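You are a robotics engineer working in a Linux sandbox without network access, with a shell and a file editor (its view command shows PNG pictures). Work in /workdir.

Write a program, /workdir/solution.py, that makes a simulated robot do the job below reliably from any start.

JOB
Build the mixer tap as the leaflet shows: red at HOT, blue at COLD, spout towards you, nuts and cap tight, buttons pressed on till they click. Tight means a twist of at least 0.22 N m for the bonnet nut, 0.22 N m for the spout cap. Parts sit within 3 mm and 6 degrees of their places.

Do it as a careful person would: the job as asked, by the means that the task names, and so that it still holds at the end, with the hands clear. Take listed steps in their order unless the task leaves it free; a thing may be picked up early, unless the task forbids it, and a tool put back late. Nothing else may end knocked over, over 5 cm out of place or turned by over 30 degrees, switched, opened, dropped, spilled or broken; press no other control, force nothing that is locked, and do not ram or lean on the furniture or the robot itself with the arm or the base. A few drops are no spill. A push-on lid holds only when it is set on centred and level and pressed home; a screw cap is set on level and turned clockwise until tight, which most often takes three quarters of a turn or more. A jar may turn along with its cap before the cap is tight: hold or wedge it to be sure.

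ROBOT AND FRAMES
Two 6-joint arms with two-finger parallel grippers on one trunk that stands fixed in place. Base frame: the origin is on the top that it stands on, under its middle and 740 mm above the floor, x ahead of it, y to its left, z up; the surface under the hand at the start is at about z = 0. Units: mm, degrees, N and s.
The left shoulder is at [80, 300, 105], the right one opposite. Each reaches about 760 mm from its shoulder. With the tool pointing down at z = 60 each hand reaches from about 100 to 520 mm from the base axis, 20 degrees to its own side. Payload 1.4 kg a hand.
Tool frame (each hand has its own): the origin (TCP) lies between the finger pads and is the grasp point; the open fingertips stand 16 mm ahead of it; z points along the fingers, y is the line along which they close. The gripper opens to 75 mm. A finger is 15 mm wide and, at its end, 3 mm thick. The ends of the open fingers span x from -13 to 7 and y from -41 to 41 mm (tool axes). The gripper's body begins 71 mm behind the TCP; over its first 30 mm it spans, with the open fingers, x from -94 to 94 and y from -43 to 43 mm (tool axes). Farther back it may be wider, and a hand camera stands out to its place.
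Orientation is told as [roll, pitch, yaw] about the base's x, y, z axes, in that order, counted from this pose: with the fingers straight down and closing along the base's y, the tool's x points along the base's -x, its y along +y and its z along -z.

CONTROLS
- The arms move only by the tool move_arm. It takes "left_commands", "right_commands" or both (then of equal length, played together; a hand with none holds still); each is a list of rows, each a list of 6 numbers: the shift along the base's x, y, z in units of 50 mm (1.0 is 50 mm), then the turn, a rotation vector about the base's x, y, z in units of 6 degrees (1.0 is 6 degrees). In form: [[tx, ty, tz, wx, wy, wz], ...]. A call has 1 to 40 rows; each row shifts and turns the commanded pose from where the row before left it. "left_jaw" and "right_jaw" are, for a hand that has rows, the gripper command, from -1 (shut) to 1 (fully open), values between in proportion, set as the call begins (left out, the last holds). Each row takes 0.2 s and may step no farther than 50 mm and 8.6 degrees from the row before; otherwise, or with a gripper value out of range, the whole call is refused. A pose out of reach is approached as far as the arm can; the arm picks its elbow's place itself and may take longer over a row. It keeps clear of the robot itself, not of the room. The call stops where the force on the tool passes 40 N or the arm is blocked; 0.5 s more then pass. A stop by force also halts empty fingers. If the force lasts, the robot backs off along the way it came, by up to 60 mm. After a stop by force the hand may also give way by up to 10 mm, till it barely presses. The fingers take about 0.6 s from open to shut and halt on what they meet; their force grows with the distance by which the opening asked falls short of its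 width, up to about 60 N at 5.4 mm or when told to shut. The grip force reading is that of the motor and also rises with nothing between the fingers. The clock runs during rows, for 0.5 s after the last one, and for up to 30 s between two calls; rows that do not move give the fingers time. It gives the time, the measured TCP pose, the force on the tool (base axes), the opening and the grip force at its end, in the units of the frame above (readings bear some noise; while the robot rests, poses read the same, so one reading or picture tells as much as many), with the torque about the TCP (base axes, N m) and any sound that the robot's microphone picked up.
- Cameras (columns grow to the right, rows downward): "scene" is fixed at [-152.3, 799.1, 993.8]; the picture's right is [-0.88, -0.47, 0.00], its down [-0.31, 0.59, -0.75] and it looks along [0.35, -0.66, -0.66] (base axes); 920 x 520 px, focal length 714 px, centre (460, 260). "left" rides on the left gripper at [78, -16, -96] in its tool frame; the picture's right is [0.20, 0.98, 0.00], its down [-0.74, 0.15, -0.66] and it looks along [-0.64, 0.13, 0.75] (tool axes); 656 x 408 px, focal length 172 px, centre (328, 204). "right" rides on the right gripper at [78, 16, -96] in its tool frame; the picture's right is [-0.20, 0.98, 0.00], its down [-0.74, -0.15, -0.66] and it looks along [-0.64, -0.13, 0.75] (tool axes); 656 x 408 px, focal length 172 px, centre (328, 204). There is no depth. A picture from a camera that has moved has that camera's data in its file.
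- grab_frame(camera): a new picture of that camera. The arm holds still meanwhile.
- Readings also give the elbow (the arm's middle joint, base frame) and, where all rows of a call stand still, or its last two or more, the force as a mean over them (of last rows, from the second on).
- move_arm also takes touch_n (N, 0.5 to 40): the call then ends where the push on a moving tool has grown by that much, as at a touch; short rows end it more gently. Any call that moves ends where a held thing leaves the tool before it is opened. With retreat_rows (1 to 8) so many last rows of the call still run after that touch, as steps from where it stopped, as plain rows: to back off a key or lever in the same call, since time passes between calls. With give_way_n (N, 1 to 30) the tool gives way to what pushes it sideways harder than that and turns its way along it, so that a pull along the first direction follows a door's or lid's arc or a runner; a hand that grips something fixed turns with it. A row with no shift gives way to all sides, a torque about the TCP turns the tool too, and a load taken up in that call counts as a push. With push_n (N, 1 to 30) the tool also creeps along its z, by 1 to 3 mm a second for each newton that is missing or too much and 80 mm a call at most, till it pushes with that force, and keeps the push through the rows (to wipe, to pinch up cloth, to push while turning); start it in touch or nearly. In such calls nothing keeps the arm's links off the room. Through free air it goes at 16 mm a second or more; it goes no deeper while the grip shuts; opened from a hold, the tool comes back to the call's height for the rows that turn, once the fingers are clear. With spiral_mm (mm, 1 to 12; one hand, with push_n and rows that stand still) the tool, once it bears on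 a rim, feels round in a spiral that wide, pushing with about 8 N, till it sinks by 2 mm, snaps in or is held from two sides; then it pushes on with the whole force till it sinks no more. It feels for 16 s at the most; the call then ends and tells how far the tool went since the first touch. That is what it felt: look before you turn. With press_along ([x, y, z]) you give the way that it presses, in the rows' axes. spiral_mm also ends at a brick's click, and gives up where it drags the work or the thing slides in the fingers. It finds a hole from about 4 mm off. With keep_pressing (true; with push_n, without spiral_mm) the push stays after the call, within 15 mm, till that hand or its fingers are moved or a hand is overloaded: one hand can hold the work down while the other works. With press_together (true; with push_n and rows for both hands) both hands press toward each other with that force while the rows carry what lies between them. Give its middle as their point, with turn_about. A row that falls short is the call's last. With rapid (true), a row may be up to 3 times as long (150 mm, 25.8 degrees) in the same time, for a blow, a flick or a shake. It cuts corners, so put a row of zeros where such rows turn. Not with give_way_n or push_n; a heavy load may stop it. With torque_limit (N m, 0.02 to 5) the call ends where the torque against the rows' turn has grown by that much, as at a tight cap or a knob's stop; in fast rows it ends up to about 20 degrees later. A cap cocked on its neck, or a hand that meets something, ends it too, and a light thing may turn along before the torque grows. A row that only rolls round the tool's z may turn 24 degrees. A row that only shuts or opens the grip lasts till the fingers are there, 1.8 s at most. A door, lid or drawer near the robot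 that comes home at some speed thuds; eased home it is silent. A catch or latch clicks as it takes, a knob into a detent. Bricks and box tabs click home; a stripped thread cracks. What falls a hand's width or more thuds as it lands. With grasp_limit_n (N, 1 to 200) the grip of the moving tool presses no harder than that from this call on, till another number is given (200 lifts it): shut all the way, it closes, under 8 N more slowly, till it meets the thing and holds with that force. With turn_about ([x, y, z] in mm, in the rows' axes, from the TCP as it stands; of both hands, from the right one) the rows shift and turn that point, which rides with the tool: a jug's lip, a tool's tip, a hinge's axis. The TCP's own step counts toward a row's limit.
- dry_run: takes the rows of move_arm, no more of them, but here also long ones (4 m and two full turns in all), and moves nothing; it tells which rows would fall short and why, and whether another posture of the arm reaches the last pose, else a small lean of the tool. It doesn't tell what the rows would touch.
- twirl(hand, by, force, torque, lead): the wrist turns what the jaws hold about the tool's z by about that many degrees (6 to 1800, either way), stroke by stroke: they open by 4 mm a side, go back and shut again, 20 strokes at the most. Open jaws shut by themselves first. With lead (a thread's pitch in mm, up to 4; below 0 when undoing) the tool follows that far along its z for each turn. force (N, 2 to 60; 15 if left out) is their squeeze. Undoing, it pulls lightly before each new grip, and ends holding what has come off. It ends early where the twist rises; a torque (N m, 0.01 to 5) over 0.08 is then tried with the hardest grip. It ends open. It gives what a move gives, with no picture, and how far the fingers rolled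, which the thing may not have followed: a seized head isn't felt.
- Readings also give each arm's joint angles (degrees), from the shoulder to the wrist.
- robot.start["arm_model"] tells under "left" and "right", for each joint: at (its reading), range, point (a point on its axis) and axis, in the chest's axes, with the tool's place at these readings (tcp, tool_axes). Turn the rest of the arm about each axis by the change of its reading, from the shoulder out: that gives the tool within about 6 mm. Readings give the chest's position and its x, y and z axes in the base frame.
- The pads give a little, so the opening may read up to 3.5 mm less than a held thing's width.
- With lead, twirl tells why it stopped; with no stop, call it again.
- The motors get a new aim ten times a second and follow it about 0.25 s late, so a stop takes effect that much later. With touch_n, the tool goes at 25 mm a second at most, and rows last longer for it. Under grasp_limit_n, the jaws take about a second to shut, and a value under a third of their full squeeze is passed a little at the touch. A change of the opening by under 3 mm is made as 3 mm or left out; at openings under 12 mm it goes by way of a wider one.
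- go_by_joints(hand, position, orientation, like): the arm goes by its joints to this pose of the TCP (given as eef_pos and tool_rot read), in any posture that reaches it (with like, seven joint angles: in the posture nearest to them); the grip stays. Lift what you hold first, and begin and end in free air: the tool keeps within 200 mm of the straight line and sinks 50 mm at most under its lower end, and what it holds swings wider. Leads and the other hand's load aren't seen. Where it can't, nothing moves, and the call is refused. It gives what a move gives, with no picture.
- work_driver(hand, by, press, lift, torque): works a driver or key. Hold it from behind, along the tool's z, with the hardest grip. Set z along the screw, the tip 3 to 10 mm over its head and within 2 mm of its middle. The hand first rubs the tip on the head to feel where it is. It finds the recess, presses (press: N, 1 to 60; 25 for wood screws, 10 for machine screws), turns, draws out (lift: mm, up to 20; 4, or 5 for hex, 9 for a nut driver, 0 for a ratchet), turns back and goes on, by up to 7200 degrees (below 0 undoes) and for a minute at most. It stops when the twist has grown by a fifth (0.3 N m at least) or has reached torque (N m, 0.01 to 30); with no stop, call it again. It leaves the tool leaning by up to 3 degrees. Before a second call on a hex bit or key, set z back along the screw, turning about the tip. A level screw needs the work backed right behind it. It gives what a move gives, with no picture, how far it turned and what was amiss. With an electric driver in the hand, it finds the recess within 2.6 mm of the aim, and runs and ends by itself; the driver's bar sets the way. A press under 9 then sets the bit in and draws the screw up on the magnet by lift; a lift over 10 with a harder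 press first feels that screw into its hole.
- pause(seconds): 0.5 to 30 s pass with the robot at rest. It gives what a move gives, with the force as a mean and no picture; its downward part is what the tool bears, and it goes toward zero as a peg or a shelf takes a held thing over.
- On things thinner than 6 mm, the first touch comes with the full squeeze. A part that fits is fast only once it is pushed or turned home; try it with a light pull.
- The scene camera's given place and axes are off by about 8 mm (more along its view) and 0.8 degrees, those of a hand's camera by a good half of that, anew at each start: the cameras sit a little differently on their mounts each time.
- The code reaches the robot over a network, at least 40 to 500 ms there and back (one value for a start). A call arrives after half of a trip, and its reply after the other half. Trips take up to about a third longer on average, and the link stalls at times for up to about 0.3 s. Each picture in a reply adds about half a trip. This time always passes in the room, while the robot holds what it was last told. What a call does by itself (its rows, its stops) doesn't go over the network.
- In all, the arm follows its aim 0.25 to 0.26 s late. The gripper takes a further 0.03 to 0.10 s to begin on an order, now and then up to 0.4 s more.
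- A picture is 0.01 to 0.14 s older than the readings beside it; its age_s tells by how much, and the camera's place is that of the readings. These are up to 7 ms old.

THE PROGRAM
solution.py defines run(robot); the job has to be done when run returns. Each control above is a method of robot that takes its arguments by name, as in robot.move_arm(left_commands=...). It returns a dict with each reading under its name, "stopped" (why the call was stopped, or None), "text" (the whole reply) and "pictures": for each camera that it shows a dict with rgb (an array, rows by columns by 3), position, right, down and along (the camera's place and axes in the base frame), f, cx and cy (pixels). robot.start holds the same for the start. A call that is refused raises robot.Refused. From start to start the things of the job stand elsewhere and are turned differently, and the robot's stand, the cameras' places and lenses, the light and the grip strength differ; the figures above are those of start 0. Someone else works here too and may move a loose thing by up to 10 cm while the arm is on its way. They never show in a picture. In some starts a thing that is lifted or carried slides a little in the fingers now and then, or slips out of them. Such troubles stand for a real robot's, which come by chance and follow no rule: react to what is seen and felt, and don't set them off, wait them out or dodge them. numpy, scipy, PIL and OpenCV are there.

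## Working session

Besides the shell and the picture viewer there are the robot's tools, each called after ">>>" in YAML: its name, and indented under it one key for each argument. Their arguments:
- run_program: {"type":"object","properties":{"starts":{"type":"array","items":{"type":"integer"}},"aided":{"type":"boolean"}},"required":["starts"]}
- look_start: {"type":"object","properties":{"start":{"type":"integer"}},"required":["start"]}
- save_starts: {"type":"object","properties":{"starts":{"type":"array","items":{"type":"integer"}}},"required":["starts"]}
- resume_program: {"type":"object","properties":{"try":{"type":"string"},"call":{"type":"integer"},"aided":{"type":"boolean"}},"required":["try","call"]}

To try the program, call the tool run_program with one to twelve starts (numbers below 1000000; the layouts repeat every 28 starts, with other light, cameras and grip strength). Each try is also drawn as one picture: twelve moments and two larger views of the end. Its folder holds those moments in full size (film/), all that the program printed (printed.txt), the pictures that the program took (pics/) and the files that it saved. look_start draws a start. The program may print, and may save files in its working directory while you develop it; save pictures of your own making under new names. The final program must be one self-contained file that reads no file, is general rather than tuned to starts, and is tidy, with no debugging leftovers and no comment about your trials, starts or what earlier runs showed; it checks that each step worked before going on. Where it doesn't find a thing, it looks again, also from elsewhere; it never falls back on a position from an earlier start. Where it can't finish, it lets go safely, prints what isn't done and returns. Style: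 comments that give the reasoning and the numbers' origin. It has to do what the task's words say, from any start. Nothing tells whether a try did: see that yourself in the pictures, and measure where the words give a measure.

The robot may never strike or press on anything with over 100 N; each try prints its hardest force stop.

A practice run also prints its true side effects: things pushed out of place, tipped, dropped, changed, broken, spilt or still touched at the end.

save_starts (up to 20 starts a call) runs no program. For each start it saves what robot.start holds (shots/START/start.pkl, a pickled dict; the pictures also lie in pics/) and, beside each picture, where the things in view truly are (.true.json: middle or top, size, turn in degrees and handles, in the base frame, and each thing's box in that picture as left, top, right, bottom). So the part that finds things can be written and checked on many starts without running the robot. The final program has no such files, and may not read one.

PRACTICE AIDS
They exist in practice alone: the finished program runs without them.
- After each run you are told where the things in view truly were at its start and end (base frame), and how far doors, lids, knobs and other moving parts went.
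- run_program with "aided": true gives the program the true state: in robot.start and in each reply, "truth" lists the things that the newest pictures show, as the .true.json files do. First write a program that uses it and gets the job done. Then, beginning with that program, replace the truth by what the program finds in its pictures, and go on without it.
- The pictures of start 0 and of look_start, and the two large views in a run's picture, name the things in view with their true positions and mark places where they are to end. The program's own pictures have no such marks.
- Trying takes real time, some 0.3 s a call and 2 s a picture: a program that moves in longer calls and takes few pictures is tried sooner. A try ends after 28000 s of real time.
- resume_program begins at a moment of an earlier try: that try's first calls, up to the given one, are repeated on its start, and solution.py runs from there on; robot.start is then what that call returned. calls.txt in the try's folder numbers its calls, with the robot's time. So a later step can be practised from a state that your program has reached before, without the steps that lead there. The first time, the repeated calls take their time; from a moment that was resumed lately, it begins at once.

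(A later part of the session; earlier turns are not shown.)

```bash
cd /workdir; ls; wc -l src/*; cat drop.json; cat hook.py
```

```text
ba.pkl
ba.py
build.py
cam0.pkl
cam2.pkl
cr.py
dev.py
drop.json
ed.py
ex1.py
ex2.py
ex3.py
ex4.py
ex5.py
ex6.py
ex_head.py
fit2.py
frc.py
hook.py
kin.py
lg.sh
mem.py
off1.py
off2.py
off3.py
off4.py
off5.py
off6.py
pics
pnp.py
resume.json
runs
shots
slides.py
smoke.py
solution.py
sp1.py
src
src_v1
src_v2
src_v3
st.py
start0
t1.py
t10.py
t11.py
t12.py
t13.py
t14.py
t15.py
t16.py
t17.py
t18.py
t2.py
t3.py
t4.py
t5.py
t6.py
t7.py
t8.py
t9.py
util.py
v
vis0.py
   124 src/10_base.py
   161 src/20_shapes.py
   120 src/25_parts.py
   427 src/30_vision.py
   209 src/35_find.py
    81 src/40_room.py
   243 src/50_arm.py
   647 src/60_job.py
  2012 total
{"all":0.25,"hot cartridge":0.3,"cold cartridge":0.3}


# ---- development hook (not part of the final program)
import pickle, time as _time, sys as _sys, traceback as _tb, os as _os, json as _json
F_LOG = open("log.txt", "w", buffering=1)
np.set_printoptions(suppress=True, precision=1, linewidth=200, legacy="1.25")
def log(*a): _print(*a, file=F_LOG)
_print = print
def print(*a): log("!!", *a); _print(*a)
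DEV = dict(job=None, n=0, calls=0, part=None, t0=_time.time(), start=None)
_os.makedirs("ov", exist_ok=True)
def _who():
    f = _sys._getframe(2); names = []
    while f and len(names) < 2:
        if f.f_code.co_name not in ("send", "follow", "call", "_w", "go", "<lambda>", "watch", "_f", "confirm", "rise"): names.append(f.f_code.co_name)
        f = f.f_back
    return "/".join(names[::-1])
def _rel(p):
    j = DEV["job"]
    return (p - j.body.p) @ j.body.R if j and j.body.p is not None else p
def _tilt(R): return np.array([R[0, 2], R[1, 2]]) / RAD
_call, _look, _plan, _init, _do, _run, _cand, _survey = Arm.call, Arm.look, Job.plan, Job.__init__, Job.do, run, Search.candidates, Job.survey
def call(self, control, **k):
    DEV["calls"] += 1
    r = _call(self, control, **k)
    extra = [l.split("; the commanded")[0].replace("the force on the tool changed by as much as was asked", "TOUCH") for l in r["text"].split("\n") if not l.startswith(("left_", "right_", "t:", "chest", "right joints", "left joints", "stops so far"))]
    o = {a: (round(b, 2) if isinstance(b, float) else b) for a, b in k.items() if "commands" not in a}
    log(f"  {r['t']:.0f} #{DEV['calls']} {self.name[0]} {_who()} {len(k.get(self.name + '_commands', []))}", o or "", "tcp", _rel(self.p), *([f"yaw {heading(self.R):.0f}"] if control == "twirl" else []), "F", self.force, f"w {self.opening} g {self.finger_force}", *(["foot", _rel(self.load.pose()[0])] if self.load else []), *[e[:330] for e in extra])
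    return r
def look(self):
    DEV["calls"] += 1
    v = _look(self); DEV["n"] += 1; v.number = DEV["n"]; t = self.load or DEV["part"]
    weak = {x.name: round(x.support, 2) for x, m in v.sight.items() if x.support < .4 and len(m) > 20 and np.linalg.norm(x.pose()[0] - v.eye) < 300}
    log(f"  LOOK {DEV['n']} {_who()}", *([t.name, "sup", t.support and round(t.support, 2), "at", _rel(t.pose()[0]), "tilt", _tilt(t.pose()[1]), "hd", round(heading(t.pose()[1]), 1), f"sw {t.swell * t.shape.size:.2f}"] + (["inhand", t.p, round(np.arctan2(t.R[0, 2], -t.R[2, 2]) / RAD, 1)] if t.hand else []) if t is not None and t.p is not None else []), weak or "")
    pickle.dump(dict(rgb=v.rgb, eye=v.eye, axes=v.axes, focal=v.focal, centre=v.centre, q=v.q, tool=(self.p, self.R), opening=v.opening, hand=self.name,
                     things=[(x.name, *x.pose(), x.hand is not None, v.sight.get(x), x.support, x.swell) for x in self.scene.known()]), open(f"ov/{DEV['n']}.pkl", "wb"))
    return v
def plan(self, arm, part, *a, **k):
    r = _plan(self, arm, part, *a, **k); log("  PLAN", arm.name, part.name, part.p, r and np.array(r, float)); return r
def cand(self, shape, z, *a):
    r = _cand(self, shape, z, *a)
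    log("  CAND", [k for k, s in SHAPES.items() if s is shape], z, len(self.views), [(round(float(c[0]), 2), round(float(c[1]), 2), c[2][:2].round().tolist()) for c in r[:3]]); return r
_build = Job.build
def build(self):
    try: return _build(self)
    except Exception: log(_tb.format_exc()); raise
Job.build = build
def init(self, robot):
    _init(self, robot); DEV["job"] = self; DEV["start"] = robot.start
_TK = ("p", "R", "swell", "loose", "firm", "last_place", "sought"); _AK = ("errors", "last_seen", "order", "in_step", "bias", "reply", "q", "read", "wall")
def _save(j, k):
    pickle.dump(dict(start=DEV["start"], cov=j.scene.cov, ground=j.ground, props=[(n, t.p, t.R) for t in j.scene.props for n in [next(a for a, b in PROPS.items() if b is t.shape)]], k=k, calls=DEV["calls"], things=[{a: getattr(t, a) for a in _TK} for t in j.scene.things],
                     arms=[{a: getattr(h, a) for a in _AK} for h in (j.right, j.left)]), open(f"state{k}.pkl", "wb"))
def _restore(robot, path):
    s = pickle.load(open(path, "rb"))
    class R: start = s["start"]
    j = Job(R); j.scene.cov, j.ground = s["cov"], s["ground"]; DEV["calls"] = s["calls"]
    for t, d in zip(j.scene.things, s["things"]): t.__dict__.update(d)
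    j.scene.props = [Thing('prop', PROPS[n], p, R) for n, p, R in s.get('props', [])]
    for h, d in zip((j.right, j.left), s["arms"]): h.__dict__.update(d); h.robot = robot; h.note(h.reply)
    return j, s["k"]
def _steps(j, a, b):
    for name, post, home in LEAFLET[a:b]: j.do(min((p for p in j.parts if p.name == name and p.loose), key=j.covered), post, home)
def do(self, part, post, home):
    k = LEAFLET.index((part.name, post, home)); _save(self, k)
    DEV["part"] = part; log(f"== {part.name} {post} step {k} call {DEV['calls']} real {_time.time() - DEV['t0']:.0f}s"); return _do(self, part, post, home)
_fallen, _travel, _find = Search.fallen, Job.travel, Job.find
def fallen(self, shape, *a):
    t = _time.time(); r = _fallen(self, shape, *a)
    log("  FALLEN", len(self.views), round(float(r[0]), 2), *([r[1], "axis", r[2][:, 2].round(2).tolist(), "hd", round(heading(upright(r[2])))] if r[1] is not None else []), f"{_time.time() - t:.0f}s"); return r
def find(self, part, search, heights, least):
    if least > .5:
        DEV["seeks"] = DEV.get("seeks", 0) + 1; _save(self, f"_seek{DEV['seeks']}"); log("  SEEK", DEV["seeks"], part.name, part.last_place, [v.number for v in search.views])
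        pickle.dump(dict(part=self.parts.index(part), views=[(v.number, np.packbits(v.clear > .5)) for v in search.views]), open(f"seek{DEV['seeks']}.pkl", "wb"))
    return _find(self, part, search, heights, least)
DROP = _json.load(open("/workdir/drop.json")) if _os.path.exists("/workdir/drop.json") else {}
_rng = np.random.default_rng(int(_os.getcwd().split("start")[-1]) if "start" in _os.getcwd() else 0)
def travel(self, arm, p, R, opening=None):
    part = arm.load
    if part and getattr(part, "drops", 0) < 1 and _rng.random() < DROP.get(part.name, DROP.get("all", 0)):
        part.drops = 1; self.park(self.left if arm is self.right else self.right)
        poses = arm.route(p, R, self.obstacles(), opening); k = max(1, int(len(poses) * _rng.uniform(.2, .85)))
        arm.go(poses[:k]); log("  DROP", part.name, part.pose()[0])
        arm.follow(poses[k:k + 2], opening=min(75, arm.gripped + 7))
        arm.load = None; part.lose(); arm.lose_step(); raise Trouble(f"the {part.name} was dropped on purpose")
    return _travel(self, arm, p, R, opening)
Search.fallen, Job.travel, Job.find = fallen, travel, find
_allowed = Arm.allowed
def allowed(self, poses, skip=()):
    real = self.robot
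    class Spy:
        Refused = real.Refused
        def dry_run(s, **k):
            DEV["dry"] = DEV.get("dry", 0) + 1; DEV["calls"] += 1; r = real.dry_run(**k)
            if "every row" not in r["text"]: log("  DRY", DEV["dry"], len(skip), poses[-1][0], r["text"][:260])
            return r
    self.robot = Spy()
    try: return _allowed(self, poses, skip)
    finally: self.robot = real
Arm.allowed = allowed
_sa = Job.spout_angle
def spout_angle(self):
    r = _sa(self); log("  SPOUT", round(r, 1)); return r
Job.spout_angle = spout_angle
Arm.call, Arm.look, Job.plan, Job.__init__, Job.do, Search.candidates = call, look, plan, init, do, cand
def run(robot):
    try:
        if "arm_model" in robot.start and robot.start.get("t", 0) < 1: _run(robot)
        else:
            c = _json.load(open("/workdir/resume.json")); j, k = _restore(robot, f"/workdir/runs/{c['run']}/state{c['k']}.pkl")
            exec(c.get('before', ''), globals(), dict(j=j))
            _steps(j, k, c.get('to', len(LEAFLET)))
            exec(c.get('after', ''), globals(), dict(j=j))
            j.finish() if 'to' not in c else j.park(j.right)
    except Exception: log(_tb.format_exc())
    j = DEV["job"]
    if j.ground is not None: cv2.imwrite("ground.png", np.clip(relief(j.standing(), j.ground) * 2, 0, 255).astype(np.uint8)[::-1, ::-1])
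    log("END", f"real {_time.time() - DEV['t0']:.0f}s", [(t.name, _rel(t.pose()[0])) for t in j.parts if t.p is not None])
```

```bash
cd /workdir; cat src/10_base* src/20_shapes* src/25_parts*
```

```text
"""Builds the mixer tap of the leaflet."""
import re
from functools import cached_property, lru_cache, partial
from itertools import product
from typing import NamedTuple

import cv2
import numpy as np
from scipy.spatial import ConvexHull
from scipy.spatial.transform import Rotation

UP = np.array([0.0, 0.0, 1.0])
RAD = np.pi / 180
TOOL_DOWN = np.diag([-1.0, 1.0, -1.0])  # the tool's axes at roll = pitch = yaw = 0
JOINTS = [0, 1, 3, 4, 5, 6]             # the third of the seven listed joints never moves


class Trouble(Exception):
    """A step did not work; the message says what is amiss."""


def turn(degrees):
    """The matrix of a rotation vector given in degrees."""
    angle = np.linalg.norm(degrees)
    if angle < 1e-9:
        return np.eye(3)
    x, y, z = np.asarray(degrees) / angle
    k = np.array([[0, -z, y], [z, 0, -x], [-y, x, 0]])
    return np.eye(3) + np.sin(angle * RAD) * k + (1 - np.cos(angle * RAD)) * k @ k


def turn_of(matrix):
    return Rotation.from_matrix(matrix).as_rotvec(degrees=True)


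def unit(vector):
    return vector / (np.linalg.norm(vector) + 1e-9)


def distance(points, a, b):
    """The least distance of some points from the straight line between a and b."""
    shares = np.clip((points - a) @ (b - a) / ((b - a) @ (b - a)), 0, 1)
    return np.linalg.norm(points - a - shares[:, None] * (b - a), axis=1).min()


def aligning(a, b):
    """The least rotation that takes the direction a to the direction b."""
    axis = np.cross(a, b)
    size = np.linalg.norm(axis)
    angle = np.arctan2(size, np.dot(a, b)) / RAD
    return turn(axis / size * angle if size > 1e-9 else [angle, 0, 0])


def attitude(yaw, lean=0.0):
    """Tool axes: fingers down, leaning about their closing line (tips away from the camera)."""
    return turn(yaw * UP) @ turn([0, -lean, 0]) @ TOOL_DOWN


def heading(axes):
    """Yaw of a frame's y axis, which for the tool is its closing line."""
    return np.arctan2(-axes[0, 1], axes[1, 1]) / RAD


def slant(axes):
    """Degrees by which a frame's z axis is off the vertical."""
    return np.arccos(np.clip(axes[2, 2], -1, 1)) / RAD


def upright(axes):
    return aligning(axes[:, 2], UP) @ axes


def wrapped(degrees):
    return (degrees + 180) % 360 - 180


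def twists(axes, points):
    """6 x n: the motions (shift at the origin, spin) of one degree about each axis."""
    spin = np.asarray(axes) * RAD
    return np.hstack([np.cross(points, spin), spin]).T


def free_twists(point, axes=np.eye(3)):
    """6 x 6: shifts of 1 mm along the axes, then turns of one degree about them."""
    return np.hstack([np.vstack([axes, np.zeros((3, 3))]), twists(axes.T, point)])


class Chain:
    """The arm as its motors believe it to be (robot.start["arm_model"])."""

    def __init__(self, model, chest):
        self.home = np.array(model["at"])[JOINTS]
        self.limits = np.array(model["range"])[JOINTS]
        self.points = np.array(model["point"])[JOINTS] + chest
        axes = np.array(model["axis"])[JOINTS]
        self.axes = axes / np.linalg.norm(axes, axis=1)[:, None]
        self.tcp = np.array(model["tcp"]) + chest
        self.tool = Rotation.from_matrix(np.array(model["tool_axes"]).T).as_matrix()

    def forward(self, q):
        """TCP, tool axes, and each joint's axis and a point on it."""
        spin, shift = np.eye(3), np.zeros(3)
        axes, points = np.empty((6, 3)), np.empty((6, 3))
        for i in range(6):
            axes[i], points[i] = spin @ self.axes[i], spin @ self.points[i] + shift
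            spin = spin @ turn(self.axes[i] * (q[i] - self.home[i]))
            shift = points[i] - spin @ self.points[i]
        return spin @ self.tcp + shift, spin @ self.tool, axes, points

    def inverse(self, p, R, q):
        """Joint angles for a pose by damped Newton steps from q, and whether they reach it."""
        for _ in range(30):
            at, tool, axes, points = self.forward(q)
            error = np.r_[p - at, 3 * turn_of(R @ tool.T)]  # a degree weighs as 3 mm
            if np.linalg.norm(error) < 0.02:
                return q, True
            jacobian = np.vstack([np.cross(axes, at - points).T * RAD, 3 * axes.T])
            step = np.linalg.solve(jacobian.T @ jacobian + 0.003 * np.eye(6), jacobian.T @ error)
            q = q + step * min(1.0, 25 / np.abs(step).max())
        return q, False

    def margin(self, q):
        """Degrees to the nearest end stop."""
        return min((q - self.limits[:, 0]).min(), (self.limits[:, 1] - q).min())


# ---------------------------------------------------------------------------- shapes

class Solid:
    """A convex lump that hides what lies behind it and stands in the hand's way."""

    def __init__(self, corners):
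        self.corners = np.array(corners, float)
        self.hull = ConvexHull(self.corners)
        self.planes = np.unique(self.hull.equations.round(4), axis=0)
        self.middle = self.corners.mean(0)
        self.radius = np.linalg.norm(self.corners - self.middle, axis=1).max()

    def surface(self, step=7):
        """Points all over the lump, about so many mm apart."""
        points = []
        for triangle in self.corners[self.hull.simplices]:
            n = int(np.ptp(triangle, axis=0).max() / step * 1.5) + 1
            shares = [(i, j, n - i - j) for i in range(n + 1) for j in range(n + 1 - i)]
            points.append(np.array(shares) @ triangle / n)
        points = np.vstack(points)
        kept = np.unique(np.floor(points / step), axis=0, return_index=True)[1]
        return np.vstack([self.corners, points[kept]])

    def hides(self, points, eye, grow):
        """Which lines of sight pass through the lump when it is grown by so many mm each."""
        rays, aim = eye - points, self.middle - eye
        miss = aim @ aim - (rays @ aim) ** 2 / (rays * rays).sum(1)
        near = np.flatnonzero(miss < (self.radius + 3) ** 2)
        hidden = np.zeros(len(points), bool)
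        if len(near):
            normals = self.planes[:, :3].T
            slope = rays[near] @ normals + 1e-9
            cut = (grow[near, None] - self.planes[:, 3] - points[near] @ normals) / slope
            enter = np.where(slope < 0, cut, 0).max(1)
            hidden[near] = np.maximum(enter, 0) < np.where(slope > 0, cut, 1).min(1)
        return hidden


def circle(radius, z, x=0.0, y=0.0, count=16, arc=(0, 360)):
    angles = (arc[0] + (arc[1] - arc[0]) * (np.arange(count) + 0.5) / count) * RAD
    return np.c_[x + radius * np.cos(angles), y + radius * np.sin(angles), np.full(count, z)]


class Shape:
    """A thing's edges, solids and colours in its own frame, z up from its foot.

    Edges of one patch number lie close together, so that a small error of the camera's
    pose shifts them in the picture as one; patch -1 serves only for the last, fine fit."""

    def __init__(self):
        self.marks = np.zeros((0, 7))  # point, tangent and patch of each edge sample
        self.rods, self.solids, self.skin = [], [], []

    def mark(self, points, tangents, patch):
        rows = np.c_[points, np.broadcast_to(tangents, points.shape), np.full(len(points), patch)]
        self.marks = np.vstack([self.marks, rows])
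        return self

    def line(self, a, b, patch=-1, step=5):
        a, b = np.array(a, float), np.array(b, float)
        length = np.linalg.norm(b - a)
        shares = np.linspace(0, 1, max(3, round(length / step)) + 2)[1:-1, None]
        return self.mark(a + (b - a) * shares, (b - a) / length, patch)

    def rim(self, radius, z, x=0.0, y=0.0, patch=0, arc=(0, 360)):
        count = max(4, round((6 + 1.5 * round(radius)) * (arc[1] - arc[0]) / 360))
        points = circle(radius, z, x, y, count, arc)
        return self.mark(points, np.cross(UP, points - (x, y, z)) / radius, patch)

    def rod(self, a, b, radius, end_radius=None, patch=0, outline=True):
        """A cylinder or cone; where its outline lies depends on the eye."""
        a, b = np.array(a, float), np.array(b, float)
        end_radius = end_radius or radius
        if outline:
            self.rods.append((a, b, radius, end_radius, patch))
        ring = circle(1, 0) @ aligning(UP, b - a).T
        return self.solid(np.vstack([a + radius * ring, b + end_radius * ring]))

    def drum(self, radius, foot, top, top_radius=None, x=0.0, y=0.0, patch=0, outline=True):
        return self.rod((x, y, foot), (x, y, top), radius, top_radius, patch, outline)

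    def solid(self, corners):
        self.solids.append(Solid(corners))
        return self

    def box(self, xs, ys, zs):
        return self.solid([(x, y, z) for x in xs for y in ys for z in zs])

    def paint(self, colour, points, weight=1.0):
        """These points have that colour; with a weight below zero, they have not."""
        self.skin += [(colour, np.array(point, float), weight / len(points)) for point in points]
        return self

    @cached_property
    def middle(self):
        return self.marks[:, :3].mean(0)

    @cached_property
    def size(self):
        return np.linalg.norm(self.marks[:, :3] - self.middle, axis=1).mean()

    @cached_property
    def cloud(self):
        return np.vstack([solid.surface(7 if solid.radius < 80 else 12) for solid in self.solids])

    @cached_property
    def top(self):
        return self.cloud[:, 2].max()

    def lowest(self, R):
        return (self.cloud @ R[2]).min()

    def summit(self, p, R):
        """The height that it reaches round its own axis when it has the pose p, R."""
        return p[2] + (self.cloud[np.linalg.norm(self.cloud[:, :2], axis=1) < 35] @ R[2]).max()

    def edges(self, eye):
        """The edge samples as seen from a point of the thing's frame, hidden ones too."""
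        found = [self.marks]
        for a, b, radius, end_radius, patch in self.rods:
            length = np.linalg.norm(b - a)
            axis = (b - a) / length
            level = (eye - a) @ axis
            out = eye - a - level * axis
            gap = np.linalg.norm(out) + 1e-6
            cos = np.clip((radius + (end_radius - radius) * level / length) / gap, -1, 1)
            shares = np.linspace(0, 1, max(2, round(length / 4)) + 2)[1:-1, None]
            for sin in np.sqrt(1 - cos * cos) * np.array([-1, 1]):
                side = (cos * out + sin * np.cross(axis, out)) / gap
                along = b - a + (end_radius - radius) * side
                steady = np.r_[along / np.linalg.norm(along), patch]
                found.append(np.c_[a + radius * side + shares * along,
                                   np.tile(steady, (len(shares), 1))])
        return np.vstack(found)


@lru_cache(None)
def hand_shape(side, opening):
    """The gripper in its tool frame, measured in its own camera's pictures.

    Each finger is a wedge on a bar, with a straight side towards the camera. The two differ a
    little, and the left gripper is the mirror image of the right one."""
    shape = Shape()
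    for sign, (back_low, back_high), shoulder in ((-1, (-11.6, -46.9), (5.1, 24.0, -67.0)),
                                                  (1, (-15.1, -39.4), (7.0, 25.1, -59.0))):
        def at(x, out, z):
            return x, side * sign * (opening / 2 + out), z
        ridge = [at(7.5, 1.4, 15), at(7.2, 6.7, -13.2), at(6.1, 23.0, -49.1), at(*shoulder)]
        for a, b in zip(ridge, ridge[1:]):
            shape.line(a, b, patch=0 if sign < 0 else 1, step=3)
        shape.line(at(5.7, 0.3, 15.5), at(5.7, 2.3, 15.5), patch=0 if sign < 0 else 1)
        shape.line(at(back_low, 0, 8), at(back_high, 0, -40), patch=0 if sign < 0 else 1)
        back = [at(back_low, 0, 8), at(back_high, 0, -40), at(back_high, 8, -40)]
        tip = [at(x, out, 15.5) for x in (-7, 6.5) for out in (0, 2)]
        shape.solid(tip + back[:1] + ridge[:2] + [at(7, 0, -13), at(-27, 0, -13), at(-27, 4, -13)])
        shape.solid(ridge[1:] + back[1:] + [at(7, 0, -13), at(-27, 0, -13), at(-27, 4, -13),
                                            at(7, 0, -68), at(-70, 0, -68), at(-70, 20, -68)])
        shape.solid([at(x, out, z) for x in (-96, -50) for out in (0, 25) for z in (-54, -70)])
    return shape.box((-94, 8), (-46, 46), (-200, -69))


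# The parts' dimensions were measured by fitting these edges to calibrated pictures.
BOARD, SIDE_TOP, MIDDLE_TOP, PITCH = F(30.6), F(74.1), F(108.9), 100.0


def strip(xs, ys, z, counts=(2, 6)):
    return [(x, y, z) for x in np.linspace(*xs, counts[0]) for y in np.linspace(*ys, counts[1])]


def body_shape():
    """The board with its three posts: HOT at +y, the front at -x."""
    shape, wide, long = Shape(), F(41.2), F(148.6)
    shape.box((-wide, wide), (-long, long), (0, BOARD))
    shape.line((wide, -long, BOARD), (wide, long, BOARD), step=10)
    shape.line((-wide, -long, 0), (-wide, long, 0), step=10)
    outer = F(13.5)
    shape.rim(outer, MIDDLE_TOP).rim(F(7.7), MIDDLE_TOP).drum(F(13.1), BOARD, MIDDLE_TOP, patch=-1)
    near, far, inner, outer = F(-40.2), F(-29.2), F(69.9), F(130.4)
    for patch, sign, colour in ((1, 1, "red"), (4, -1, "blue")):
        y = sign * PITCH
        shape.rim(F(14.6), SIDE_TOP, 0, y, patch).rim(F(9.5), SIDE_TOP, 0, y, patch)
        shape.drum(F(14.1), BOARD, SIDE_TOP, y=y, patch=patch)
        label = [(near, sign * inner, BOARD), (far, sign * inner, BOARD),
                 (far, sign * outer, BOARD), (near, sign * outer, BOARD)]
        for a, b in zip(label, label[1:] + label[:1]):
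            shape.line(a, b, patch + 1, step=4)
        shape.rim(F(4.4), BOARD, -31, sign * 139, patch + 1).rim(F(4.4), BOARD, 31, sign * 139, patch + 2)
        shape.line((-wide, sign * long, BOARD), (wide, sign * long, BOARD), patch + 2)
        shape.paint(colour, strip((-38, -32), (sign * 76, sign * 124), BOARD), 0.45)
    return shape.paint("teak", strip((-20, 30), (-55, 55), BOARD), 0.1)


def plate_shape(colour, half, top, rim, holes):
    """A strip with round ends and a hole for each post."""
    shape = Shape()
    for patch, y in enumerate((0, PITCH, -PITCH)):
        shape.rim(holes[patch > 0], top, 0, y, patch)
    for patch, sign in ((1, 1), (2, -1)):
        shape.rim(rim, top, 0, sign * (half - rim), patch, arc=(90 - 90 * sign, 270 - 90 * sign))
        shape.line((sign * rim, -PITCH, top), (sign * rim, PITCH, top))
    shape.solid(np.vstack([circle(rim, z, 0, y) for z in (0, top) for y in (half - rim, rim - half)]))
    shape.paint(colour, [(0, y, top) for y in (0, PITCH, -PITCH)], -0.3)
    shape.paint(colour, strip((-35, 35), (-110, 110), top) + [(0, 138, top), (0, -138, top)], -0.7)
    return shape.paint(colour, strip((-21, 21), (-110, 110), top, (2, 12)))


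def round_shape(colour, radius, top, rim, hole=None, foot=True):
    """An upright cylinder whose top face has the radius rim, and perhaps a hole."""
    shape = Shape().rim(rim, top).drum(radius, 0, top - max(0, radius - rim), outline=top > 12)
    if foot:
        shape.rim(radius, 0)
    if hole:
        shape.rim(hole, top)
    shape.paint(colour, circle(1, top, count=3), -0.3 if hole else 0.3)
    shape.paint(colour, circle(1.3 * radius + 3, top), -1)
    return shape.paint(colour, circle((rim + (hole or 0)) / 2, top, count=10))


def cartridge_shape(colour):
    radius, shoulder = F(9.5), F(27.6)
    shape = Shape().drum(radius, 0, shoulder).rim(radius, 0).rim(F(9.3), shoulder)
    shape.drum(F(4.7), shoulder, 65).rim(F(5.0), F(65.1))
    return shape.paint(colour, circle(7, shoulder, count=10), 1.3).paint("brass", circle(2, 65), 0.3)


def button_shape(colour):
    """A chamfered cap."""
    radius, brim = F(10.0), F(9.0)
    shape = Shape().rim(radius, brim).rim(F(7.1), 12).rim(F(9.7), 0)
    shape.solid(np.vstack([circle(radius, 0), circle(radius, brim), circle(7.2, 12)]))
    return shape.paint(colour, circle(5, 12, count=10)).paint(colour, circle(15, 12), -1)


def cap_shape():
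    """Chrome with a tall chamfer; its side mirrors the table and hardly shows."""
    radius, brim, rim, top = F(20.4), F(13.0), F(17.9), F(19.1)
    shape = Shape().rim(rim, top).rim(radius, brim).rim(radius, 0)
    shape.solid(np.vstack([circle(radius, 0), circle(radius, brim), circle(rim, top)]))
    return shape.paint("pale", circle(9, top, count=10), 1.3).paint("pale", circle(29, top), -1)


def spout_shape():
    """The hub stands at the origin; the tube runs along -x, where it is to point."""
    top, radius, tube, reach = F(32.6), F(20.4), F(8.9), F(-152.4)
    shape = Shape().rim(radius, top).rim(F(14.2), top).drum(radius, 0, top).rim(F(20.0), 0)
    path = [(-22, 0, F(17.4)), (-70, 0, F(31.8)), (-120, 0, F(51.5)), (-145, 0, F(53.7))]
    for a, b, patch in zip(path, path[1:], (0, 1, 2)):
        shape.rod(a, b, tube, patch=patch)
    shape.drum(F(11.1), 28, 41, x=reach, patch=2).rim(F(11.3), F(39.7), x=reach, patch=2, arc=(80, 280))
    shape.paint("pale", [(-50, 0, 33), (-95, 0, 48), (-125, 0, 60), (-140, 0, 60)], 0.4)
    shape.paint("teak", strip((-120, -35), (-20, 20), -2, (6, 2)), 0.4)  # its cradle
    shape.paint("pale", circle(4, top, count=4), -0.5)
    return shape.paint("pale", circle(17, top, count=8), 0.5)


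SHAPES = {
    "body": body_shape(),
    "base plate": plate_shape("dark", F(127.6), 5, F(27.2), (F(14.0), F(15.1))),
    "deck cover": plate_shape("pale", F(128.6), 16, F(28.0), (F(14.1), F(15.0))),
    "valve seat": round_shape("dark", F(9.2), 10, F(9.4), F(4.0)),
    "hot cartridge": cartridge_shape("red"),
    "cold cartridge": cartridge_shape("blue"),
    "bonnet nut": round_shape("brass", F(19.3), 14, F(18.5), F(5.8)),
    "bell cover": round_shape("pale", F(26.0), 33, F(21.1), F(7.4)),
    "tap knob": round_shape("white", F(20.7), 24, F(19.5), F(5.7)),
    "hot button": button_shape("red"),
    "cold button": button_shape("blue"),
    "diverter": round_shape("brass", F(7.5), 29, F(6.9)),
    "bearing ring": round_shape("dark", F(20.4), 8, F(20.6), F(14.0)),
    "spout": spout_shape(),
    "spout cap": cap_shape(),
}

# What some parts are laid out on, in the part's frame; it stays behind as an obstacle.
PROPS = {
    "base plate": Shape().box((-21, 21), (-58, 58), (-14, 0)),
    "spout": Shape().box((-172, 23), (-22, 22), (-8, 0)).box((-170, -136), (-19, 19), (0, 28)),
    **dict.fromkeys(("hot cartridge", "cold cartridge", "diverter"), Shape().drum(30, -6, 11)),
}
```

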